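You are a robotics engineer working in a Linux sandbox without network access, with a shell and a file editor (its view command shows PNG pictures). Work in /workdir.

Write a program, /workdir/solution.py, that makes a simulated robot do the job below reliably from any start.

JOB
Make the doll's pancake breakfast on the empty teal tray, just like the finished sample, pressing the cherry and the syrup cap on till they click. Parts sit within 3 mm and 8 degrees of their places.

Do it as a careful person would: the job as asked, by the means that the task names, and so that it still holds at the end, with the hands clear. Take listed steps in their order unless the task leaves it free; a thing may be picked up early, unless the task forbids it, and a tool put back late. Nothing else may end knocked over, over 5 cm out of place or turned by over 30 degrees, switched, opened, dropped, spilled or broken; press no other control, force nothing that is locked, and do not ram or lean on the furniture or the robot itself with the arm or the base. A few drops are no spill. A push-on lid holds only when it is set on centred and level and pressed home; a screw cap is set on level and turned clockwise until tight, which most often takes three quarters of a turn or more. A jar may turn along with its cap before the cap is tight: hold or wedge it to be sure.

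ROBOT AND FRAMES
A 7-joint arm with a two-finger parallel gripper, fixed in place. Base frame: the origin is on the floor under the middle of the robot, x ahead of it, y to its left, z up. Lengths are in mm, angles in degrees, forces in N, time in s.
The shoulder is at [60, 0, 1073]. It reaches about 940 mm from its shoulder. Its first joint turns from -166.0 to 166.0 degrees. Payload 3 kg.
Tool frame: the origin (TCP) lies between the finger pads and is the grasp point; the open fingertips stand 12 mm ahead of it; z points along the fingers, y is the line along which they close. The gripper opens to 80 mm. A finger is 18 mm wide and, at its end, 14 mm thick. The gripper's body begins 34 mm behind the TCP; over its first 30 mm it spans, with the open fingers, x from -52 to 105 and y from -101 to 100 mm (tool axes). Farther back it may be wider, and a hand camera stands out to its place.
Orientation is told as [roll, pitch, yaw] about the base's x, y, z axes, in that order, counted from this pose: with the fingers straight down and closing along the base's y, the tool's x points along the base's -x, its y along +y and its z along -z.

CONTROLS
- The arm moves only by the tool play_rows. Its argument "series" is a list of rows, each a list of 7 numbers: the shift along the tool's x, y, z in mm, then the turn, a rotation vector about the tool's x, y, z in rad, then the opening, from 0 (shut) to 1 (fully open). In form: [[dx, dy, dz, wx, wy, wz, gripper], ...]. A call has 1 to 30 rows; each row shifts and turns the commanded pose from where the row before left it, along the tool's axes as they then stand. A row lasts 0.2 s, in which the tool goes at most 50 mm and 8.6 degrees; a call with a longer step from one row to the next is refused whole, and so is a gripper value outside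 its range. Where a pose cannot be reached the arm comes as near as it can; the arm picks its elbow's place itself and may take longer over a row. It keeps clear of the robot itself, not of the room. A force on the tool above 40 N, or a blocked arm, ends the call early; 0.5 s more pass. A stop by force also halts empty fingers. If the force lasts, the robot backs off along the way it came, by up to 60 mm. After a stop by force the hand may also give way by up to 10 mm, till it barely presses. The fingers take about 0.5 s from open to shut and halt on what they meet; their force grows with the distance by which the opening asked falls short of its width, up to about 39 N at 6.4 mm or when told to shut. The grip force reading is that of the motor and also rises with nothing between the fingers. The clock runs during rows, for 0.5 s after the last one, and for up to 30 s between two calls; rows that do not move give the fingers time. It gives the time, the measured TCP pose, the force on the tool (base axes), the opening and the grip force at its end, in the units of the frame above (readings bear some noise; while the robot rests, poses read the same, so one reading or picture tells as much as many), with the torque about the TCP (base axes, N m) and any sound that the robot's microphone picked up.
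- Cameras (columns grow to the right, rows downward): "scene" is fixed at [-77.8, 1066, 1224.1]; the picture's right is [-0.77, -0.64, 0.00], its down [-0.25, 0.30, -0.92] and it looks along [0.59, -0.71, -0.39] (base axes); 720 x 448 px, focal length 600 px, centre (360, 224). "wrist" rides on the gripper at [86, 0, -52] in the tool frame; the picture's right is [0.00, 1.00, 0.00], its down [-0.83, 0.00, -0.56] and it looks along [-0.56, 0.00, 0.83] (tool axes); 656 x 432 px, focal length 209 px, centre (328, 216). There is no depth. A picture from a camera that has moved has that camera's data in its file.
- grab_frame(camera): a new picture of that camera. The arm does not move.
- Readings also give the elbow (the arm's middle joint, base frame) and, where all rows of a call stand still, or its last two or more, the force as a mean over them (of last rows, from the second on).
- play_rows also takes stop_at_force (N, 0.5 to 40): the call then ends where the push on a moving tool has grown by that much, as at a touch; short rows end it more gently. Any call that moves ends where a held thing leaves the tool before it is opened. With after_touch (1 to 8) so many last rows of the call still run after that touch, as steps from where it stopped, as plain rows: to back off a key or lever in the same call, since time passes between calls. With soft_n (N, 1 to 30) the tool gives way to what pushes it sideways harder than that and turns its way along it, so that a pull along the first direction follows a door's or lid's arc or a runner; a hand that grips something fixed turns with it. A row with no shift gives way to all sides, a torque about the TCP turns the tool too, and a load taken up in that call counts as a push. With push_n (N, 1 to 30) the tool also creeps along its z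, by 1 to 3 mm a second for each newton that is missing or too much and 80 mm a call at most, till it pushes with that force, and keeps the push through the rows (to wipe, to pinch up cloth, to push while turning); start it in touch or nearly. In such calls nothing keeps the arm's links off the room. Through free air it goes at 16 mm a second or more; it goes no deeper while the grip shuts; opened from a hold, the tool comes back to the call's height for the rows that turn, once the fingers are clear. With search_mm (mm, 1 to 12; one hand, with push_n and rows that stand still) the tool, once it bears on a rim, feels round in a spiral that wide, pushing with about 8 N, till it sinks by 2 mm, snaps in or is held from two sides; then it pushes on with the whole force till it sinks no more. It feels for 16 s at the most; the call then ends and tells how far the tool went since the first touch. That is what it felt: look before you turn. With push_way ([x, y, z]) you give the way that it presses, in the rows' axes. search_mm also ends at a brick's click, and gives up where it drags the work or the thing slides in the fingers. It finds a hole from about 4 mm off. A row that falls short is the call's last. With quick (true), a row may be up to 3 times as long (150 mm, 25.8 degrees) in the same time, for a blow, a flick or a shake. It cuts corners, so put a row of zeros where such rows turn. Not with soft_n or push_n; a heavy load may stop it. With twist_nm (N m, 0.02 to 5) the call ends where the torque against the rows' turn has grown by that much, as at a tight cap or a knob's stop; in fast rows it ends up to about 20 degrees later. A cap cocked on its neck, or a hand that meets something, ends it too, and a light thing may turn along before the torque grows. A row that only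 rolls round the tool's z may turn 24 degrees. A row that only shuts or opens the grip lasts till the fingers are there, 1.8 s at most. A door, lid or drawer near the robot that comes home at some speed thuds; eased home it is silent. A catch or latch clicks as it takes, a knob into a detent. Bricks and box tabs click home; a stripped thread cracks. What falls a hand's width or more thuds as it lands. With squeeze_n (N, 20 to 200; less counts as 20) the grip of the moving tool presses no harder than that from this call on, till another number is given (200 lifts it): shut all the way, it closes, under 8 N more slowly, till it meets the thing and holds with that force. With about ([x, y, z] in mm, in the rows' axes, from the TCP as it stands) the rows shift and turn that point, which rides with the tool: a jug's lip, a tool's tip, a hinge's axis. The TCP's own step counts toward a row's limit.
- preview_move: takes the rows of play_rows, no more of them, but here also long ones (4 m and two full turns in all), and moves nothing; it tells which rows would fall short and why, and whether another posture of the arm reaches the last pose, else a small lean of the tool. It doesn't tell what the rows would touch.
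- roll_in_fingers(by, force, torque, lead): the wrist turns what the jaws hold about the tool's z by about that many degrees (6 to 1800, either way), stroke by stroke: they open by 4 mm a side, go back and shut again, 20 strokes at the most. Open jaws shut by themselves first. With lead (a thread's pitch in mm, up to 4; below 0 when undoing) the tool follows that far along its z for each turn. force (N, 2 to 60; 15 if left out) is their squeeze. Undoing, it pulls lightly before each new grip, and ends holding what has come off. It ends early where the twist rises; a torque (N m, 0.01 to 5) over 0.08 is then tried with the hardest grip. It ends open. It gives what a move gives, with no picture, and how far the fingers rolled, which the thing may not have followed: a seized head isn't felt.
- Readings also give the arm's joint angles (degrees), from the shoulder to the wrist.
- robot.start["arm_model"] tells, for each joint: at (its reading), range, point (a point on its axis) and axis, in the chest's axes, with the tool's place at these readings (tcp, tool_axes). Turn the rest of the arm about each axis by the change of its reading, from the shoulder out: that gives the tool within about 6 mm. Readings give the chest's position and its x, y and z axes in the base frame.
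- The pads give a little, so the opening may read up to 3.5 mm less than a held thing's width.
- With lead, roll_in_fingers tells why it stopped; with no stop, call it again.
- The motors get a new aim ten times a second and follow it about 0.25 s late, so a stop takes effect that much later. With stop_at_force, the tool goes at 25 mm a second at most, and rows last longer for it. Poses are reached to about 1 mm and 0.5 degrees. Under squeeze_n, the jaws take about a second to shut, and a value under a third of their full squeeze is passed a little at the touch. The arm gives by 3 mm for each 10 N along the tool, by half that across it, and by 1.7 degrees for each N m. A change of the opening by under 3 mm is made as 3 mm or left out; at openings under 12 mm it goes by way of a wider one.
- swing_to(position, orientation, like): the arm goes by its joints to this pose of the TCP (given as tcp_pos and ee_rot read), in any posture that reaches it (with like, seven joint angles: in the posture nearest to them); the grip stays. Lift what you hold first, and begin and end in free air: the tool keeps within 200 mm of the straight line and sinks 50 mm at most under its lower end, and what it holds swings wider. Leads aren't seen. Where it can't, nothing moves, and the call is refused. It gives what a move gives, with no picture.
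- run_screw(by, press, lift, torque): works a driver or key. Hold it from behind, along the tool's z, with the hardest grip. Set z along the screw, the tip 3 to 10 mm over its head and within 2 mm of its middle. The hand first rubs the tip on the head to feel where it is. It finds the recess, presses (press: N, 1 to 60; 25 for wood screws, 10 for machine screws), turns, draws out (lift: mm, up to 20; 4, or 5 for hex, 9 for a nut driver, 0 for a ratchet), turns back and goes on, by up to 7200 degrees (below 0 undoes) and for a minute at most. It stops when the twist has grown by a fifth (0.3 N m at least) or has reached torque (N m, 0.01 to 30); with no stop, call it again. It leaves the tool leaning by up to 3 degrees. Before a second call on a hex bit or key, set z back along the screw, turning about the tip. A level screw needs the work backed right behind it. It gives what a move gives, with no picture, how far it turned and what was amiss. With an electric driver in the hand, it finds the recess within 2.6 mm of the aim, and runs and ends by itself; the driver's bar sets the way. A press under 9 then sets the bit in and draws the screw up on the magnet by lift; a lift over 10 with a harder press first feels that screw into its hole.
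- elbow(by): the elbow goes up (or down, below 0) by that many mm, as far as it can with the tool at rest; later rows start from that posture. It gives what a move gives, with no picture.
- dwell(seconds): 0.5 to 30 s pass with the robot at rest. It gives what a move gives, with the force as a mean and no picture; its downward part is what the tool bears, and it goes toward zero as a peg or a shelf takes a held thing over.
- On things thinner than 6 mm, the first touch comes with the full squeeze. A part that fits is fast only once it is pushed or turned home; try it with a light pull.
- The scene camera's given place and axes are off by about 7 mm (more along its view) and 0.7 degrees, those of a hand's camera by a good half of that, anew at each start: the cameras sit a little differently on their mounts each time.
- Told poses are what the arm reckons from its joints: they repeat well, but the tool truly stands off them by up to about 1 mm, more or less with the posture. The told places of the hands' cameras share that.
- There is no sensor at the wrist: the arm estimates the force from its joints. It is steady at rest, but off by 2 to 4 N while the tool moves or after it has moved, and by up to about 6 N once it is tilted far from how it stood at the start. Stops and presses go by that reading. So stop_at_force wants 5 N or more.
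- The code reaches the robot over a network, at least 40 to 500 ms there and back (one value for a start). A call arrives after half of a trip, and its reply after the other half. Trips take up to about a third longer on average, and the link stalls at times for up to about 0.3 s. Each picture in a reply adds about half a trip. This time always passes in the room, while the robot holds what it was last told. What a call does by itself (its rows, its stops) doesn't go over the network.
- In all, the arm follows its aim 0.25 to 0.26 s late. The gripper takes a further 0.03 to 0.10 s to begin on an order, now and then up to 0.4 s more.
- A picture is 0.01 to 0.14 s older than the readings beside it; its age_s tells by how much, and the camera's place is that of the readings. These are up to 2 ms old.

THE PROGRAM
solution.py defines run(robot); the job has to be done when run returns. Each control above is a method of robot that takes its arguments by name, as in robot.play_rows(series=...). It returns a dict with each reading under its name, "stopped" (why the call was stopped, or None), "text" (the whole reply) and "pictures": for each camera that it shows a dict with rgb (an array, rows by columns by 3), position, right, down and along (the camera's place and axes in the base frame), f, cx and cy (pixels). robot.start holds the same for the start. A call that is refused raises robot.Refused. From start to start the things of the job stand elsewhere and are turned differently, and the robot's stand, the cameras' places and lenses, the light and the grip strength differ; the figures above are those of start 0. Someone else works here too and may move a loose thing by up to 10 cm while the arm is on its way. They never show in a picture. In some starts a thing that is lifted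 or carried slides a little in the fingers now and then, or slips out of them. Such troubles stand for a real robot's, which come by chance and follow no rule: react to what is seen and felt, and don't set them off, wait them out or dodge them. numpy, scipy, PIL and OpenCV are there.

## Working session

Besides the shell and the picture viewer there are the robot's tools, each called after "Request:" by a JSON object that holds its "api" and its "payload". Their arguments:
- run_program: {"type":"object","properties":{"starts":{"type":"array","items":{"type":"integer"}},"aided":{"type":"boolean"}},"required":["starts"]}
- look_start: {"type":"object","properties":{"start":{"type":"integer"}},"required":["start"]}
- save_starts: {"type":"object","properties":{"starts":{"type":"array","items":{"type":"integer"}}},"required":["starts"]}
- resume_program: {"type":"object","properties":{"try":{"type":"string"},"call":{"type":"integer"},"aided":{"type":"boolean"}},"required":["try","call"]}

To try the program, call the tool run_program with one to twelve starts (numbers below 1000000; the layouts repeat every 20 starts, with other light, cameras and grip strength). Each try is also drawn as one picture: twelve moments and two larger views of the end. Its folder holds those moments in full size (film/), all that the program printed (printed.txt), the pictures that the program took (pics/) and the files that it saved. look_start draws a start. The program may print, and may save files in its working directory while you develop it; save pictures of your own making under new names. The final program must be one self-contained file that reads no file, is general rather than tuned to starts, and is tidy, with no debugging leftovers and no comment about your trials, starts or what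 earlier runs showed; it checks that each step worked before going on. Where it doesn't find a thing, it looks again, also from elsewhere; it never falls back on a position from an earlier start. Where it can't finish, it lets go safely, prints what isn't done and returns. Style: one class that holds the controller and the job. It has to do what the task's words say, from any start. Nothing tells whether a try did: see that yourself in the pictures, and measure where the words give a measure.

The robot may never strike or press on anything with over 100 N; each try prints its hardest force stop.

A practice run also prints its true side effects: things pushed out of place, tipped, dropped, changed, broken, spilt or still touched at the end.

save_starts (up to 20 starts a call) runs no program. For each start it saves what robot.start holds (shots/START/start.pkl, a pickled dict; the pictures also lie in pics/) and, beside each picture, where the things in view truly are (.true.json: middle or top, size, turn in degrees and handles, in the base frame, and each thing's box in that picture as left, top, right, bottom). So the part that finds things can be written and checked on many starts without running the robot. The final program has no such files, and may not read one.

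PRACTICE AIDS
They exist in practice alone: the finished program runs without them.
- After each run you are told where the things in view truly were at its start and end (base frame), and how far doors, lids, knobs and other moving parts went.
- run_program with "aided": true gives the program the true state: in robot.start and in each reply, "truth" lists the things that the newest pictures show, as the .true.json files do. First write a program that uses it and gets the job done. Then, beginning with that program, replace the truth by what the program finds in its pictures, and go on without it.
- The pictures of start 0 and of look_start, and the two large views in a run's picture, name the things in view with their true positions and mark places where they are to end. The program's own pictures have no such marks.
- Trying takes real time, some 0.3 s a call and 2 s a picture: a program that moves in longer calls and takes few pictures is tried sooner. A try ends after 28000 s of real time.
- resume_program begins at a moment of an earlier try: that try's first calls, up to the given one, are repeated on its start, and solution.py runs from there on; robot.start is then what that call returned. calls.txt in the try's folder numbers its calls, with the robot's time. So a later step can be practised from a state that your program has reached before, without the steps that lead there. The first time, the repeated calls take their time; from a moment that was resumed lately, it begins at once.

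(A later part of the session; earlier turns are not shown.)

```bash
cd /workdir/w; ls; wc -l src/*.py; cat mk.py; cat src/a_head.py src/b_kinds.py src/c_steps.py
```

```text
a.png
b.png
ba.py
ba10.pkl
ba10b.pkl
base.py
cal7.pkl
dev.py
e1.py
e2.py
e3.py
e4.py
exp1.py
exp2.py
exp3.py
inc.sh
kin.py
m0.png
m1.png
m2.png
m3.png
mk.py
mkx.py
mont.py
mv.sh
off.py
off2.py
slides.py
sol_015.py
src
src_v1
sub.py
t1.py
t2.py
t3.py
t4.py
t5.py
t6.py
t7.py
t8.py
t9.py
u1.py
u10.py
u11.py
u12.py
u13.py
u2.py
u3.py
u4.py
u5.py
u6.py
u7.py
u8.py
u9.py
ut.py
x1.py
   72 src/a_head.py
   26 src/b_kinds.py
   34 src/c_steps.py
  325 src/j_job.py
  145 src/m_arm.py
   91 src/p_plan.py
  104 src/v_det.py
   42 src/v_fit.py
  198 src/v_tray.py
    4 src/z_run.py
 1041 total
import sys
def source():
    r=lambda p: open(f'/workdir/w/src/{p}.py').read()
    return r('a_head')+r('b_kinds')+r('c_steps')+'\n\nclass Breakfast:\n'+''.join(map(r,('m_arm','v_tray','v_fit','v_det','p_plan','j_job')))
if __name__=='__main__':
    open('/workdir/solution.py','w').write(source()+(open('/workdir/w/dev.py').read() if 'dev' in sys.argv else open('/workdir/w/src/z_run.py').read()))
"""Makes the doll's pancake breakfast on the empty teal tray.

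Lengths are in mm and angles in degrees. A tray pose is (x, y, table height, yaw); in
the tray's own axes u runs along it, away from the plate, and v to the left of u.
"""
from collections import namedtuple
from types import SimpleNamespace

import cv2
import numpy as np
from scipy.ndimage import gaussian_filter1d
from scipy.optimize import least_squares
from scipy.spatial.transform import Rotation

UP = np.array([0.0, 0.0, 1.0])
CAMERA = np.array([86.0, 0.0, -52.0])  # the wrist camera's place in tool axes
ACROSS = np.array([0.57, 0.0, 0.82])   # the way in which that camera sees a held part shift


def turn(yaw=0.0, pitch=0.0, roll=0.0):
    return Rotation.from_euler("xyz", [roll, pitch, yaw], degrees=True).as_matrix()


def tool_axes(yaw, pitch=0.0, roll=0.0):
    return turn(yaw, pitch, roll) @ np.diag([-1.0, 1.0, -1.0])


def wrapped(angle):
    return (angle + 180) % 360 - 180


def on_tray(tray, points):
    return np.asarray(points, float) @ turn(tray[3]).T + tray[:3]


def in_tray(tray, points):
    return (np.asarray(points, float) - tray[:3]) @ turn(tray[3])


def circle(u, v, radius, z, count):
    """Points of a level circle and their outward normals."""
    angle = np.linspace(0, 2 * np.pi, count, endpoint=False)
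    normals = np.c_[np.cos(angle), np.sin(angle), np.zeros(count)]
    return np.array([u, v, z]) + radius * normals, normals


def rectangle(u0, u1, v0, v1, z, spacing):
    """Points of a level rectangle and their outward normals."""
    us, vs = np.arange(u0 + spacing, u1 - 2, spacing), np.arange(v0 + spacing, v1 - 2, spacing)
    rows = [(u, v, z, 0, way, 0) for u in us for v, way in ((v0, -1), (v1, 1))]
    rows += [(u, v, z, way, 0, 0) for v in vs for u, way in ((u0, -1), (u1, 1))]
    return np.array(rows, float)[:, :3], np.array(rows, float)[:, 3:]


def softened(errors, scale):
    """Residuals whose squares grow only slowly beyond scale, so outliers weigh little."""
    return np.sign(errors) * np.sqrt(np.log1p((errors / scale) ** 2))


# The tray's marks as they show in red minus green: lines (order 2) and edges (order 1).
Mark = namedtuple("Mark", "points normals order sign blur")
TRAY_SIZE = np.array([220.0, 130.0])
RIM_TOP, TRAY_FLOOR, SPINDLE_TOP = 15.0, 9.0, 79.0
SPINDLE = (-55.0, 0.0)
TRAY_MARKS = (
    Mark(*circle(*SPINDLE, 40.0, 13.1, 72), 2, -1, 1.0),
    Mark(*circle(16.0, 40.0, 13.45, 13.1, 24), 2, -1, 1.5),
    Mark(*circle(83.6, 39.85, 13.15, 13.1, 24), 2, -1, 1.5),
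    Mark(*circle(50.0, 2.0, 13.45, 13.1, 24), 2, -1, 1.5),
    Mark(*rectangle(-2.4, 98.4, -56.3, -29.7, 10.9, 4.0), 1, -1, 0.75),
    Mark(*rectangle(-110.2, 110.2, -65.3, 65.3, RIM_TOP, 7.0), 1, 1, 0.75),
)

# A kind of part. profile: the (height, radius) pairs of the outline that shows in channel,
# a mix of red, green and blue. tint: the ranges of log(green / red) and log(green / blue).
# tip: how far above its foot the fingertips grip it. body: the coloured piece of a part
# whose outline is that of its label.
Kind = namedtuple("Kind", "name radius height profile channel tint tip soft body", defaults=(None,))
YELLOW, WHITE = ((-0.4, 0.2), (0.35, 1.6)), ((-0.3, 0.25), (-0.15, 0.25))
LARGE = Kind("large pancake", 26, 8, ((8, 23.2),), (-1, 1.4, 0), YELLOW, 1.5, True)
MEDIUM = Kind("medium pancake", 22, 8, ((8, 19.2),), (-1, 1.4, 0), YELLOW, 1.5, True)
SMALL = Kind("small pancake", 18, 8, ((8, 15.2),), (-1, 1.4, 0), YELLOW, 1.5, True)
CREAM = Kind("cream", 13.5, 10, ((7, 13.3),), (-0.15, 0.5, 0), WHITE, 1.5, True)
CHERRY = Kind("cherry", 9, 16, ((0, 4.5), (3, 7.3), (7, 8.4), (11, 7.7), (14, 5.4), (16, 1)),
              (0.5, -1, 0), ((-2.6, -1.15), (-0.7, -0.08)), 2, False)
STRAWBERRY = Kind("strawberry", 9, 20.5,
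                  ((2.4, 6.2), (4.5, 8.3), (7, 8.7), (11, 7.8), (15, 6.2), (18.5, 4), (20.5, 1)),
                  (0.5, -1, 0), ((-2.6, -1.1), (-0.05, 0.55)), 5.5, False)
CUP = Kind("egg cup", 12, 20, ((0.5, 10.8), (20, 12.3)), (0, -1, 1), ((0.05, 0.6), (-0.8, -0.2)), 8, False)
EGG = Kind("egg", 8, 22, ((0, 3), (3.5, 6.8), (6, 7.5), (9, 7.9), (13, 7.6), (17.5, 6.1), (20.3, 4), (22, 0.5)),
           (-0.15, 0.5, 0), WHITE, 11.5, False)
TUMBLER = Kind("tumbler", 12, 33, ((29.3, 12.5), (34, 12.6)), (-0.3, 1, 0), ((-0.9, -0.15), (0.4, 2.4)), 12, False)
GLASS = Kind("syrup bottle", 11, 43, ((24, 11), (28, 10.8), (31, 9.7), (34, 7.5)),
             (0, 1.3, -1.3), ((-1.6, -0.4), (0.3, 1.6)), 9, False)
BOTTLE = GLASS._replace(profile=((9.3, 11.1), (24, 11.1)), channel=(0, 0.2, 0.3), body=GLASS)
CAP = Kind("syrup cap", 7, 13, ((0, 6.6), (11.7, 6.9), (12.7, 5.9)),
           (0, 0.5, -0.5), ((-0.45, 0.15), (0.7, 3.2)), 3, False)
KINDS = (LARGE, MEDIUM, SMALL, CREAM, CHERRY, STRAWBERRY, CUP, EGG, TUMBLER, BOTTLE, CAP)

# A part's seat (u, v, height of its foot), the height at which it first meets that seat,
# and whether it has to click. Parts on the same spot go on in this order.
Step = namedtuple("Step", "kind seat entry click", defaults=(False,))
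STEPS = (
    Step(BOTTLE, (16, 40, TRAY_FLOOR), 13.5),
    Step(TUMBLER, (83.8, 40, TRAY_FLOOR), 13.5),
    *(Step(STRAWBERRY, (u, -43, 11), 19) for u in (12, 48, 84)),
    Step(CUP, (50, 2, TRAY_FLOOR), 13.5),
    Step(EGG, (50, 2, 20), 29),
    *(Step(kind, (*SPINDLE, 13 + 8 * k), SPINDLE_TOP)
      for k, kind in enumerate((LARGE, LARGE, MEDIUM, MEDIUM, SMALL, SMALL, CREAM))),
    Step(CHERRY, (*SPINDLE, 71), SPINDLE_TOP, True),
    Step(CAP, (16, 40, 44), 52, True),
)
LABEL_BEARING = -90.0        # where the print on the sample's bottle faces, in tray axes

TRAVEL = 120.0               # height of the TCP over the table at which the hand clears everything
TWISTS = range(-95, 186, 5)  # the yaws that the wrist allows, counted from the arm's heading
REACH = (215.0, 690.0)       # the distances from the shoulder that the wrist reaches with ease
TOUCH = 6.0                  # N, ends a careful approach
SQUEEZE = 22.0               # N, holds a part; foam springs back from it

# Spots (u, v) from which to look over the table, round after round.
SEARCHES = (
    [(u, -135) for u in (-270, -100, 80, 250, 410)] + [(u, 25) for u in (410, 250, 80, -100, -270)],
    [(u, -190) for u in (-380, -190, 0, 170, 340, 500)] + [(u, 110) for u in (500, 340, 170, 0, -190, -380)],
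)
# Shifts along the tool's x and y that are tried when a part does not go onto its seat.
NUDGES = ((0, 0), (1.4, 0), (-1.4, 0), (0, 1.4), (0, -1.4), (2.8, 0), (-2.8, 0))


class Trouble(Exception):
    """A step that did not work out."""
```

```bash
cd /workdir/w; cat src/m_arm.py src/p_plan.py
```

```text
    """The arm's controller, its eyes and the job."""

    def __init__(self, robot):
        self.robot = robot
        self.shoulder = np.add(robot.start["arm_model"]["point"][1], robot.start["chest position"])
        self.clicked = False
        self.read(robot.start)
        self.aim, self.aim_axes, self.opening = self.tcp, self.tool, 80.0
        self.bearing = self.attitude()
        self.mount = np.zeros(6)            # the wrist camera's shift (mm) and turn (0.01 rad)
        self.gain = np.ones(3, np.float32)  # its white balance
        self.tray, self.samples, self.clutter = None, [], np.zeros((0, 3))
        self.loose, self.placed, self.cleared = [], [], []
        self.held, self.tried, self.table_felt = None, [], False

    # ------------------------------------------------------------------ the arm

    def read(self, reply):
        self.tcp, self.tool = np.array(reply["tcp_pos"], float), tool_axes(*reply["ee_rot"][::-1])
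        self.width, self.joints = reply["gripper_width"], reply["joint angles"]
        heard = " ".join(line for line in reply["text"].splitlines() if line.startswith("heard"))
        self.clicked |= "snap" in heard or "click" in heard

    def heading(self, position):
        return np.degrees(np.arctan2(*(position - self.shoulder)[1::-1]))

    def attitude(self):
        """The yaw and pitch that the tool is aimed at."""
        return Rotation.from_matrix(self.aim_axes @ tool_axes(0)).as_euler("xyz", degrees=True)[:0:-1]

    def twist(self, position, yaw):
        return (yaw - self.heading(position) + 135) % 360 - 135

    def stretch(self, position, axes):
        """The distance from the shoulder to the wrist when the tool has this pose."""
        flange = position - 210 * axes[:, 2] - self.shoulder
        outward = flange - (flange @ axes[:, 2]) * axes[:, 2]
        return np.linalg.norm(flange - 88 * outward / np.linalg.norm(outward))

    def strain(self, position, axes):
        """How far a pose lies beyond what the arm reaches with ease; the wrist bends outward only so far."""
        stretch, lean = self.stretch(position, axes), axes[:, 2] @ turn(self.heading(position))[:, 0]
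        distance = np.linalg.norm((position - self.shoulder)[:2])
        return max(0, stretch - REACH[1], REACH[0] - stretch, 290 + 300 * lean - distance)

    def within_reach(self, position, axes, limits=REACH):
        """The nearest place at the same height and heading that the arm reaches with ease."""
        outward = turn(self.heading(position))[:, 0]
        for _ in range(10):
            stretch = self.stretch(position, axes)
            position = position + outward * (np.clip(stretch, *limits) - stretch)
        return position

    def path(self, position, yaw, pitch, step):
        """Poses along the straight way to a pose, with the wrist kept inside its range."""
        start_yaw, start_pitch = self.attitude()
        start = np.r_[self.aim, self.twist(self.aim, start_yaw), start_pitch]
        change = np.r_[position, self.twist(position, yaw), pitch] - start
        swing = np.abs(change[3:]).sum() + 1.6 * abs(self.heading(position) - self.heading(self.aim))
        count = int(max(np.linalg.norm(change[:3]) / step, swing / 7)) + 1
        stops = start + np.arange(1, count + 1)[:, None] / count * change
        poses = [(stop[:3], tool_axes(stop[3] + self.heading(stop[:3]), stop[4])) for stop in stops]
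        limits = sorted([*REACH, self.stretch(self.aim, self.aim_axes), self.stretch(*poses[-1])])[::3]
        return [(self.within_reach(place, axes, limits), axes) for place, axes in poses]

    def play(self, poses, **options):
        """Plays rows through these poses; returns why they were stopped, or None."""
        rows, (place, axes) = [], (self.aim, self.aim_axes)
        for next_place, next_axes in poses:
            spin = Rotation.from_matrix(axes.T @ next_axes).as_rotvec()
            rows.append([*((next_place - place) @ axes).tolist(), *spin.tolist(), self.opening / 80])
            place, axes = next_place, next_axes
        reply = self.robot.play_rows(series=rows, squeeze_n=SQUEEZE, **options)
        self.read(reply)
        short = "out of reach" in reply["text"]
        stopped = reply["stopped"] or ("out of reach" if short and np.linalg.norm(self.tcp - place) > 5 else None)
        # The joints stick a little, so the reading only nudges the reckoned aim.
        trust = 1.0 if stopped or short else 0.25
        self.aim = place + trust * (self.tcp - place)
        self.aim_axes = axes @ Rotation.from_rotvec(
            trust * Rotation.from_matrix(axes.T @ self.tool).as_rotvec()).as_matrix()
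        return stopped

    def move(self, position, attitude=None, step=33.0, touch=None):
        """Moves in a straight line; with touch (N), returns whether a touch ended the move."""
        self.bearing = self.bearing if attitude is None else attitude
        options = {} if touch is None else {"stop_at_force": touch}
        for _ in range(12):
            poses = self.path(position, *self.bearing, step)
            stopped = self.play((poses + poses[-1:])[:30], **options)
            if self.held and not self.holding():
                kind, self.held = self.held.kind, None
                raise Trouble(f"the {kind.name} slipped out")
            if stopped and "force" in stopped and touch:
                return True
            if stopped and "left the tool" not in stopped:
                raise Trouble(f"the arm was held up ({stopped})")
            if not touch and np.linalg.norm(self.tcp - self.aim) > 4:
                raise Trouble("the arm met something")
            if not stopped and len(poses) <= 30:
                return False
        raise Trouble("the arm did not arrive")

    def rise(self, height=TRAVEL, step=30.0):
        if self.aim[2] < self.tray[2] + height - 1:
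            self.move(np.r_[self.aim[:2], self.tray[2] + height], step=step)

    def straighten(self):
        """The elbow wanders off sideways as the arm works; this brings it back up."""
        if abs(self.joints[2]) > 25:
            self.read(self.robot.elbow(by=200))
        if abs(self.joints[2]) > 55:
            self.rise(TRAVEL + 70)
            yaw, pitch = self.bearing
            self.read(self.robot.swing_to(
                position=self.aim.tolist(), orientation=[0, float(pitch), float(wrapped(yaw))],
                like=[float(self.heading(self.aim)), 15, 0, 120, 0, 70, float(-self.twist(self.aim, yaw))]))

    def set_fingers(self, opening):
        self.opening = float(np.clip(opening, 0, 80))
        if self.play([(self.aim, self.aim_axes)] * 3):
            self.play([(self.aim, self.aim_axes)] * 3)

    def holding(self):
        return self.width > 0.8 * self.held.kind.radius

    def look(self):
        view = self.make_view(self.robot.grab_frame(camera="wrist")["pictures"]["wrist"], self.width)
        view.rgb *= self.gain
        return view

    def look_from(self, place, attitudes):
        """Takes a picture with the camera at or near a place, in the first attitude that reaches."""
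        choices = []
        for attitude in attitudes:
            axes = tool_axes(*attitude)
            wanted = place - axes @ CAMERA
            position = self.within_reach(wanted, axes)
            choices.append((np.linalg.norm(position - wanted) // 20, len(choices), position, attitude))
        self.move(*min(choices)[2:])
        return self.look()

    def look_down(self, spot, height):
        heading = self.heading(spot)
        return self.look_from(spot + height * UP, [(heading, 20), (heading + 180, 20)])

    # ------------------------------------------------------------------ room for the hand

    @staticmethod
    def hand_boxes(opening):
        """The hand as boxes (x, y and z ranges) in tool axes: pads, fingers, body, camera bar."""
        half = opening / 2
        return np.array([
            [(-9, 9), (half, half + 14.5), (-7, 12)], [(-9, 9), (-half - 14.5, -half), (-7, 12)],
            [(-11, 11), (half, half + 27), (-34, -7)], [(-11, 11), (-half - 27, -half), (-34, -7)],
            [(-26, 26), (-102, 102), (-75, -34)], [(-53, 108), (-22, 22), (-120, -50)]], float)

    @staticmethod
    def solid(kind, foot):
        """Points over the surface of an upright part."""
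        profile = (kind.body or kind).profile
        heights, radii = np.transpose(profile if len(profile) > 2 else [(0, kind.radius)])
        rings = [(np.interp(z, heights, radii), z) for z in np.arange(kind.height, 0, -6)]
        rings += [(r, kind.height) for r in np.arange(rings[0][0] - 9, 0, -9)]
        return foot + np.vstack([circle(0, 0, r, z, 8 + int(r))[0] for r, z in rings])

    def kit(self, tray, steps):
        """Points over a tray's rim and spindle and over the parts that stand on it."""
        rim = [rectangle(-110 + inset, 110 - inset, -65 + inset, 65 - inset, RIM_TOP, 5)[0] for inset in (0, 4)]
        spindle = [circle(*SPINDLE, 1.5, z, 4)[0] for z in np.arange(SPINDLE_TOP, RIM_TOP, -5)]
        return on_tray(tray, np.vstack(rim + spindle + [self.solid(step.kind, step.seat) for step in steps]))

    def obstacles(self, but=None):
        return np.vstack([self.clutter, self.kit(self.tray, self.placed),
                          *(self.kit(sample, STEPS) for sample in self.samples),
                          *(self.solid(part.kind, part.foot) for part in self.loose if part is not but)])

    @staticmethod
    def clearance(points, position, axes, boxes):
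        """The least gap between the points and the hand's boxes; below 0 where they overlap."""
        local = ((points - position) @ axes)[:, None]
        beyond = np.maximum(boxes[..., 0] - local, local - boxes[..., 1])
        gaps = np.linalg.norm(np.maximum(beyond, 0), axis=2) + np.minimum(beyond.max(axis=2), 0)
        return gaps.min(initial=50.0)

    @staticmethod
    def near(points, spot, distance=150):
        return points[np.linalg.norm((points - spot)[:, :2], axis=1) < distance]

    def plan_grasp(self, part, seat, spin):
        """The attitude with most room round a part; with spin, one that lets it be turned so far."""
        points, plans = self.obstacles(part), []
        around_part, around_seat = self.near(points, part.foot), self.near(points, seat)
        boxes = self.hand_boxes(2 * part.kind.radius + 10)
        for pitch in (0, 10, 20, 30, 40):
            lean = np.radians(pitch)
            offset = (part.kind.tip + 12 * np.cos(lean) + 9 * np.sin(lean)) * UP
            for twist in TWISTS:
                attitude = (self.heading(part.foot) + twist, pitch)
                axes = tool_axes(*attitude)
                strain = max(self.strain(part.foot + lift, axes) for lift in (offset, TRAVEL * UP))
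                if strain > 20:
                    continue
                room = self.clearance(around_part, part.foot + offset, axes, boxes)
                cost = (0.2 * pitch - min(room, 10) - 3 * min(room, 3) + 0.4 * strain + 0.005 * abs(twist - 45)
                        + 3 * sum(abs(wrapped(attitude[0] - yaw)) < 30 for yaw in self.tried))
                if spin is not None:
                    axes = tool_axes(attitude[0] + spin, pitch)
                    cost += 6 * (not TWISTS[0] <= self.twist(seat, attitude[0] + spin) <= TWISTS[-1]
                                 or self.clearance(around_seat, seat + offset, axes, boxes) < 4)
                plans.append(SimpleNamespace(cost=cost, room=room, offset=offset, attitude=attitude))
        if not plans:
            raise Trouble(f"the {part.kind.name} is out of reach")
        return min(plans, key=lambda plan: plan.cost)

    def plan_release(self, seat, lifts=(0,), yaw=None):
        """The attitude with most room at a seat, near a yaw if given, and how far above it to let go."""
        points, plans = self.near(self.obstacles(), seat), []
        boxes = self.hand_boxes(2 * self.held.kind.radius + 7.5)
        inward = self.tray[:3] - seat
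        for twist in np.array(TWISTS) + (0 if yaw is None else (self.twist(seat, yaw) + 2.5) % 5 - 2.5):
            attitude = (self.heading(seat) + twist, self.held.pitch)
            axes = tool_axes(*attitude)
            position = seat - axes @ self.held.foot
            for lift in lifts:
                room = self.clearance(points, position + lift * UP, axes, boxes)
                if room > 2:
                    break
            cost = (0.5 * lift - min(room, 6) - 3 * min(room, 2) - 0.02 * axes[:, 0] @ inward
                    + self.strain(position, axes)
                    + 0.003 * abs(twist - self.twist(self.aim, self.bearing[0])))
            if yaw is not None:
                miss = abs(wrapped(attitude[0] - yaw))
                cost += min(miss, 5) + 0.02 * miss + 20 * (room < 2)
            plans.append(SimpleNamespace(cost=cost, room=room, lift=lift, attitude=attitude))
        return min(plans, key=lambda plan: plan.cost)
```

```bash
cd /workdir/w; cat src/j_job.py src/z_run.py; cat dev.py
```

```text
    # ------------------------------------------------------------------ the table

    def survey(self, spots):
        """Looks over the table: notes the sample, the loose parts and tall clutter."""
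        self.rise()
        self.opening = 80.0
        views = [self.look_down(on_tray(self.tray, (u, v, 0)), 230) for u, v in spots]
        if not self.samples:
            trays = [fit for view in views for fit in self.seek_tray(view, self.tray[2])
                     if np.linalg.norm(fit[1][:2] - self.tray[:2]) > TRAY_SIZE[1]]
            self.samples = [max(trays, key=lambda fit: fit[2])[1]] if trays else []
        self.note(views)
        self.clutter = self.carve(views)

    def carve(self, views):
        """Points high enough to meet the hand's body that look wooden from every side."""
        points = on_tray(self.tray, np.mgrid[-500:560:6, -300:260:6, 38:90:10].reshape(3, -1).T)
        things = [(part.kind, part.foot) for part in self.loose]
        things += [(step.kind, on_tray(sample, step.seat)) for sample in self.samples for step in STEPS]
        things += [(step.kind, on_tray(self.tray, step.seat)) for step in self.placed]
        seen, wooden = np.zeros(len(points)), np.zeros(len(points))
        for view in views:
            free, pixels = view.free.copy(), self.project(view, points).reshape(-1, 6, 2)
            for kind, foot in things:
                ends = np.vstack([circle(0, 0, kind.radius + 3, z, 12)[0] for z in (0, kind.height + 2)])
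                cv2.fillConvexPoly(free, cv2.convexHull(np.int32(self.project(view, foot + ends))), 0)
            red, green, blue = self.sample(view.rgb, pixels, cv2.INTER_LINEAR).reshape(-1, 3).T
            shown = self.sample(free, pixels, cv2.INTER_NEAREST).ravel() > 0
            seen += shown
            wooden += shown & (green > 1.3 * blue + 2) & (red > 1.1 * green)
        return points[(seen >= 2) & (wooden > 0.8 * seen)]

    def on_a_tray(self, foot):
        return any((np.abs(in_tray(tray, foot)[:2]) < TRAY_SIZE / 2 + 4).all() for tray in [self.tray, *self.samples])

    def note(self, views, centre=None):
        """Brings the list of loose parts up to date with what the views show."""
        for part in self.loose:
            if sum(self.shows(view, part.kind, part.foot) for view in views) >= 2:
                part.foot, score = self.rate(views, part.kind, part.foot)
                part.score = max(score, part.score) if score > 0.3 else 0
        found = [part for part in self.detect(views, self.tray[2], centre) if not self.on_a_tray(part.foot)]
        self.loose = self.distinct(self.loose + found)

    def known(self, kind):
        """The surest loose part of a kind; the table is searched again if none is known."""
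        for spots in (None, *SEARCHES):
            if spots:
                self.survey(spots)
            parts = [part for part in self.loose if part.kind is kind]
            if parts:
                return max(parts, key=lambda part: part.score)
        raise Trouble(f"no {kind.name} was found")

    def forget(self, part):
        self.loose = [other for other in self.loose if other is not part]

    # ------------------------------------------------------------------ taking a part

    def approach(self, step):
        """Brings the open hand over a part and measures it afresh; returns it and where to grip."""
        kind, part = step.kind, self.known(step.kind)
        spin = self.label_error(part.views, part.foot)[0] if kind is BOTTLE else None
        plan = self.plan_grasp(part, on_tray(self.tray, step.seat), spin)
        axes, spot, earlier = tool_axes(*plan.attitude), part.foot, part.views
        self.rise()
        self.straighten()
        self.opening = 2 * kind.radius + 10
        above = np.r_[spot[:2], self.tray[2] + TRAVEL]
        aside = 60 * axes[:, 1] * np.sign(axes[:, 1] @ (self.tcp - spot) + 0.1)
        views = [self.look_from(above + aside + (axes @ CAMERA) * UP, [plan.attitude])]
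        self.move(above)
        self.move(spot + 68 * UP)
        views.append(self.look())
        self.note(views, spot)
        parts = [part for part in self.loose if part.kind is kind and np.linalg.norm(part.foot - spot) < 10]
        if not parts:
            raise Trouble(f"the {kind.name} is not where it was seen")
        part = parts[0]
        part.foot, _ = self.rate(views, kind, part.foot)
        self.trace("near", foot=part.foot, kind=kind, scores=[self.rate([view], kind, part.foot)[1] for view in views])
        if self.rate([view for view in views if self.shows(view, kind, part.foot)][-1:], kind, part.foot)[1] < 0.3:
            self.forget(part)
            raise Trouble(f"the {kind.name} does not show clearly")
        if self.clearance(self.obstacles(part), part.foot + plan.offset, axes,
                          self.hand_boxes(self.opening)) < min(plan.room - 1, 3):
            raise Trouble(f"something stands too near the {kind.name}")
        part.views = views + earlier
        self.tried.append(plan.attitude[0])
        return part, part.foot + plan.offset

    def feel_table(self, expected):
        """Touches the table with the fingertips and corrects all heights; returns the correction."""
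        self.move(expected + 2.5 * UP, step=1, touch=TOUCH)
        touched = self.move(expected - 3 * UP, step=0.3, touch=5)
        error = self.tcp[2] - expected[2] - 0.3
        self.move(self.aim + 4 * UP, step=2)
        if not touched or abs(error) > 3:
            return 0.0
        self.table_felt = True
        self.mount[:3] += error * np.array([0, 0.56, -0.83])
        for place in [self.tray, *self.samples, *self.cleared, *(part.foot for part in self.loose)]:
            place[2] += error
        self.trace("felt", error=error)
        return error

    def pick(self, step):
        kind = step.kind
        part, position = self.approach(step)
        self.move(position + (kind.height - kind.tip + 6) * UP)
        if self.lower(position + 5 * UP, 3) > 2:
            raise Trouble(f"the fingers met something beside the {kind.name}")
        if kind.tip < 4 and not self.table_felt:
            position[2] += self.feel_table(position - kind.tip * UP)
        self.lower(position, 1)
        self.set_fingers(0)
        self.held = SimpleNamespace(kind=kind, foot=(part.foot - self.tcp) @ self.tool * [1, 0, 1],
                                    pitch=self.bearing[1], yaw=None)
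        if not self.holding():
            self.held = None
            raise Trouble(f"the fingers missed the {kind.name}")
        self.forget(part)
        if not self.on_a_tray(part.foot):
            self.cleared.append(part.foot.copy())
        view = self.look()
        self.held.seen = self.in_hand(view)
        if kind is BOTTLE:
            self.held.yaw = self.bearing[0] + self.label_error([view] + part.views, part.foot)[0]

    def in_hand(self, view):
        """How far the held part seems to sit off its place in the fingers, and how well it shows."""
        kind = self.held.kind
        axes = self.tool @ tool_axes(0, self.held.pitch).T
        if kind.soft:
            axes = axes * [1, self.width / (2 * kind.radius), 1]
        fits = [self.fit_part([view], kind._replace(channel=None), self.tcp + self.tool @ (self.held.foot + shift * ACROSS),
                              axes, (3, 3, 3), (4, 3, 2)) for shift in (0, -3, 3, -6, 6)]
        foot, share = max(fits, key=lambda fit: fit[1] + 0.1 * (fit is fits[0]))
        return ((foot - self.tcp) @ self.tool - self.held.foot) @ ACROSS, share

    # ------------------------------------------------------------------ placing it

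    def lower(self, goal, step=1.5):
        """Goes down to a goal or till something firm is met; returns the height that is left."""
        for _ in range(5):
            before = self.tcp[2]
            if not self.move(goal, step=step, touch=TOUCH) or self.tcp[2] > before - 1.2 or self.tcp[2] < goal[2] + 3:
                break
        return self.tcp[2] - goal[2]

    def carry(self, foot, attitude):
        """Carries the held part over to a place, no higher than its way demands."""
        kind, points = self.held.kind, self.obstacles()
        goal = foot - tool_axes(*attitude) @ self.held.foot
        around = np.array([[-kind.radius, kind.radius]] * 2 + [[-kind.height, 0]]) + self.held.foot[:, None]
        boxes = np.concatenate([self.hand_boxes(self.width), [around]])
        way = self.path(goal, *attitude, 12)
        tallest = max((part.kind.height for part in self.loose), default=0)
        lowest = max(goal[2], goal[2] - foot[2] + self.tray[2] + tallest + 8, self.aim[2])
        for height in np.arange(lowest, max(lowest, self.tray[2] + TRAVEL) + 20, 8):
            if all(self.clearance(self.near(points, place), np.r_[place[:2], height], axes, boxes) > 7
                   for place, axes in way):
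                break
        self.move(np.r_[self.aim[:2], height], step=15)
        self.move(np.r_[goal[:2], height], attitude, step=30)
        if height > goal[2] + 1:
            self.move(goal, step=15)

    def release(self):
        kind, self.held = self.held.kind, None
        self.set_fingers(2 * kind.radius + 8)
        self.move(self.aim + 20 * UP, step=8)

    def put_down(self):
        """Sets the held part down on the table, on the roomiest spot that a part was taken from."""
        kind, points = self.held.kind, self.obstacles()
        spot = max(self.cleared, key=lambda spot: min(60, np.linalg.norm((points - spot)[:, :2], axis=1).min())
                   - 0.3 * max(0, np.linalg.norm((spot - self.shoulder)[:2]) - 680)
                   - 0.02 * np.linalg.norm(spot - self.tcp))
        attitude = self.plan_release(spot).attitude
        self.carry(spot + 22 * UP, attitude)
        self.lower(spot - tool_axes(*attitude) @ self.held.foot - 2.5 * UP)
        self.release()
        self.loose.append(SimpleNamespace(kind=kind, foot=spot.copy(), score=0.5, views=[]))

    def hover(self, step):
        """Carries the held part over its seat; returns how to let go of it and the tray's pose from there."""
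        depth = step.entry - step.seat[2]
        for _ in range(3):
            seat = on_tray(self.tray, step.seat)
            plan = self.plan_release(seat, (0,) if step.click else np.arange(0, depth - 3, 1.0), self.held.yaw)
            self.carry(seat + (depth + 14) * UP, plan.attitude)
            view = self.look()
            tray, marks = self.fit_tray(view, self.tray)
            shift, share = self.in_hand(view)
            self.trace("hover", step=step, plan=plan, tray=tray, marks=marks, seen=(shift, share), slide=shift - self.held.seen[0])
            if min(share, self.held.seen[1]) > 0.55 and abs(shift - self.held.seen[0]) > 2.5:
                raise Trouble(f"the {step.kind.name} slid in the fingers")
            if marks > 40 and np.linalg.norm(tray[:2] - self.tray[:2]) < 4:
                return plan, tray
            self.follow_tray()
        raise Trouble("the tray does not show where it stood")

    def place(self, step):
        kind, depth = step.kind, step.entry - step.seat[2]
        plan, tray = self.hover(step)
        axes = tool_axes(*plan.attitude)
        for nudge in NUDGES:
            goal = on_tray(tray, step.seat) + turn(plan.attitude[0])[:, :2] @ nudge - axes @ self.held.foot
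            self.clicked = False
            self.move(goal + (depth + 6) * UP, step=3)
            self.lower(goal + (plan.lift or -1.5) * UP)
            left = self.tcp[2] - goal[2]
            self.trace("down", left=left, clicked=self.clicked)
            if left < max(depth - 3, 2.7, plan.lift + 1.5):
                break
            self.move(self.aim + 4 * UP, step=3)
        else:
            raise Trouble(f"the {kind.name} does not go onto its seat")
        for force in (12, 18):
            if step.click and not self.clicked:
                self.move(np.r_[self.aim[:2], goal[2] - 8], step=1, touch=force)
                self.trace("press", left=self.tcp[2] - goal[2], clicked=self.clicked)
                self.move(np.r_[self.aim[:2], self.tcp[2]])
        self.release()
        if step.click and not self.clicked:
            self.press(on_tray(tray, step.seat) + kind.height * UP)
        self.rise(step.seat[2] + 75)

    def press(self, top):
        """Presses on a part's top with the shut fingertips till it clicks."""
        self.move(top + 24 * UP, (self.bearing[0], 0), step=10)
        self.set_fingers(0)
        self.lower(top + 13 * UP)
        for force in (12, 20, 28):
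            if not self.clicked:
                self.move(top + 2 * UP, step=1, touch=force)
                self.trace("top press", left=self.tcp[2] - top[2] - 12, clicked=self.clicked)
        self.move(top + 24 * UP, step=5)
        self.opening = 40.0

    def check(self, step):
        """Looks whether the part just released sits on its seat."""
        view = self.look()
        tray, marks = self.fit_tray(view, self.tray)
        foot, score = self.rate([view], step.kind._replace(channel=None), on_tray(tray, step.seat))
        off = in_tray(tray, foot) - step.seat
        if marks > 100:
            self.tray = np.r_[tray[:2], self.tray[2], tray[3]]
        self.trace("check", off=off, score=score, marks=marks, clicked=self.clicked)
        if score < 0.2 or np.linalg.norm(off) > 3.5:
            raise Trouble(f"the {step.kind.name} does not show on its seat")
        if step.click and not self.clicked:
            raise Trouble(f"the {step.kind.name} did not click")
        if step.kind is BOTTLE:
            views = []
            for side in (0, 180, 90, -90):
                self.move(self.aim, (tray[3] + LABEL_BEARING + 180 + side, 0))
                views.append(self.look())
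                foot, _ = self.rate(views, BOTTLE, foot)
                error, shown = self.label_error(views, foot)
                self.trace("label", error=error, shown=shown)
                if shown > 0.6:
                    break
            if abs(error) > 5:
                self.loose.append(SimpleNamespace(kind=BOTTLE, foot=foot, score=1.0, views=views))
                raise Trouble("the bottle's label faces the wrong way")

    # ------------------------------------------------------------------ the job

    def trace(self, *a, **k):
        pass

    def recover(self):
        """Leaves the hand empty and clear after something went wrong."""
        for last in (False, False, True):
            try:
                if self.held:
                    self.put_down()
                return self.rise()
            except Trouble:
                if last:
                    raise

    def build(self, step):
        self.tried = []
        for _ in range(5):
            try:
                self.pick(step)
                self.place(step)
                self.check(step)
                self.placed.append(step)
                return
            except (Trouble, self.robot.Refused) as trouble:
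                print(trouble)
                self.trace("trouble", text=str(trouble))
                self.recover()
                if "was found" in str(trouble):
                    return

    def finish(self):
        """Lets go of what is still held, takes the hand away and tells what is not done."""
        try:
            if self.held:
                self.lower(np.r_[self.aim[:2], self.tray[2] + 14])
                self.release()
            if self.tray is not None:
                self.rise(200)
        except (Trouble, self.robot.Refused) as trouble:
            print(trouble)
        missing = [step.kind.name for step in STEPS if step not in self.placed]
        print("Not done: " + ", ".join(missing) if missing else "The breakfast is made.")

    def run(self):
        try:
            self.find_tray()
            self.survey(SEARCHES[0])
            for k, step in 2 * list(enumerate(STEPS)):
                below = [other for other in STEPS[:k] if other.seat[:2] == step.seat[:2]]
                if step not in self.placed and all(other in self.placed for other in below):
                    self.build(step)
        except (Trouble, self.robot.Refused) as trouble:
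            print(trouble)
        self.finish()


def run(robot):
    Breakfast(robot).run()


import pickle, time
NAMES={'large foam pancake':LARGE,'medium foam pancake':MEDIUM,'small foam pancake':SMALL,'foam cream swirl':CREAM,'toy strawberry':STRAWBERRY,'doll egg cup':CUP,'toy egg':EGG,'toy juice tumbler':TUMBLER,'toy syrup bottle':BOTTLE,'toy cherry':CHERRY}
class Spy:
    def __init__(s,r): s.r=r; s.start=r.start; s.Refused=r.Refused; s.truth=r.start.get('truth',[]); s.n=0; s.pics=0; s.calls=open('moves.txt','w'); s.owner=None; s.clock=0
    def __getattr__(s,k):
        def f(**kw):
            o=getattr(s.r,k)(**kw); s.n+=1; s.truth=o.get('truth',s.truth); s.pics+=k=='grab_frame'; s.clock=o.get('clock',s.clock)
            if k!='grab_frame':
                print(s.n,len(kw.get('series',[])),kw.get('stop_at_force'),o['clock'],o['tcp_pos'],o['ee_rot'],o['ft_force'],o['gripper_width'],o['finger_force'],'q',o['joint angles'][2],k if k!='play_rows' else '',o['stopped'],[l for l in o['text'].split('\n') if l.startswith('out of')] or '',[l for l in o['text'].split('\n') if l.startswith('heard')],s.owner.inhand_truth(o) if s.owner else '',file=s.calls,flush=True)
            return o
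        return f
def fmt(x):
    if isinstance(x,np.ndarray): return str(np.round(x,1).tolist()).replace(' ','')
    if isinstance(x,(float,np.floating)): return f'{x:.2f}'
    if isinstance(x,Step): return x.kind.name
    if isinstance(x,Kind): return x.name
    if isinstance(x,(tuple,list)): return '('+','.join(map(fmt,x))+')'
    if isinstance(x,SimpleNamespace): return '{'+' '.join(f'{k}={fmt(v)}' for k,v in vars(x).items())+'}'
    return str(x)
class Dev(Breakfast):
    def __init__(s,robot):
        s.out=open('trace.txt','w'); s.views=[]; super().__init__(Spy(robot)); s.robot.owner=s
    def trace(s,tag,**k):
        if 'tray' in k: k['tray']=k['tray']-s.tray
        print(f'[{s.robot.n} p{s.robot.pics} t{s.robot.clock:.0f}]',tag,' '.join(f'{a}={fmt(b)}' for a,b in k.items()),file=s.out,flush=True)
    def inhand_truth(s,o):
        if not s.held: return ''
        p=np.array(o['tcp_pos']); R=tool_axes(*o['ee_rot'][::-1])
        T=[t for t in s.robot.truth if NAMES.get(t['name']) is s.held.kind]
        if not T: return ''
        t=min(T,key=lambda t:np.linalg.norm(t['centre']-p))
        return f"| {s.held.kind.name} {fmt((t['centre']-p)@R)} tilt {t['tilt']} yaw {t['yaw']}"
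    def label_error(s,views,foot):
        e=super().label_error(views,foot); T=[t for t in s.robot.truth if 'bottle' in t['name']]
        s.trace('labelfit',n=len(views),e=e,true=T and wrapped(s.tray[3]-T[0]['yaw'])); return e
    def look(s):
        v=super().look(); s.views.append(dict(n=s.robot.n,told=v.told,tcp=s.tcp,tool=s.tool,width=s.width,held=s.held and dict(vars(s.held),kind=s.held.kind.name),truth=s.robot.truth)); return v
    def find_tray(s):
        super().find_tray(); s.trace('tray',pose=s.tray,mount=s.mount,gain=s.gain)
    def survey(s,*a,**k):
        t=time.process_time(); super().survey(*a,**k)
        s.trace('survey',cpu=time.process_time()-t,n=len(s.loose),samples=[np.r_[in_tray(s.tray,x[:3])[:2],x[3]-s.tray[3]] for x in s.samples],clutter=len(s.clutter),loose=[(p.kind.name[:8],round(float(p.score),2),in_tray(s.tray,p.foot)[:2].round().astype(int)) for p in s.loose])
    def plan_grasp(s,part,*a,**k):
        p=super().plan_grasp(part,*a,**k); s.trace('grasp',kind=part.kind,at=part.foot,score=part.score,room=p.room,att=p.attitude); return p
    def pick(s,*a,**k):
        super().pick(*a,**k); s.trace('picked',yaw=s.held.yaw,foot=s.held.foot,seen=s.held.seen,w=s.width)
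    def judge(s):
        s.look_down(on_tray(s.tray,(0,-60,0)),260); T=s.robot.truth
        tr=[t for t in T if 'tray' in t['name']]
        if not tr: return
        tray=np.r_[tr[0]['centre'][:2],760,tr[0]['yaw']]; bad=[]; worst=0
        for st in STEPS:
            c=[t for t in T if NAMES.get(t['name']) is st.kind]
            if st.kind is CAP: continue
            if not c: bad.append(st.kind.name+' unseen'); continue
            want=np.add(st.seat,[0,0,st.kind.height/2]); t=min(c,key=lambda t:np.linalg.norm(in_tray(tray,t['centre'])-want)); off=in_tray(tray,t['centre'])-want
            s.trace('judge',kind=st.kind,off=off,tilt=t['tilt'],yaw=wrapped(t['yaw']-tray[3]))
            worst=max(worst,np.linalg.norm(off))
            if np.linalg.norm(off)>2.6 or t['tilt']>5 or (st.kind is BOTTLE and abs(wrapped(t['yaw']-tray[3]))>7): bad.append(f"{st.kind.name[:8]} {np.linalg.norm(off):.0f} t{t['tilt']}"+(f" yaw {wrapped(t['yaw']-tray[3])}" if st.kind is BOTTLE else ''))
        print('JUDGE',bad,f'{worst:.1f} t={s.robot.clock:.0f} pics={s.robot.pics}')
    def run(s):
        try:
            super().run()
            if s.robot.truth: s.judge()
        finally:
            pickle.dump(dict(views=s.views,mount=s.mount,gain=s.gain,tray=s.tray,samples=s.samples,clutter=s.clutter,truth0=s.robot.start.get('truth')),open('log.pkl','wb'))
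def run(robot):
    Dev(robot).run()
```

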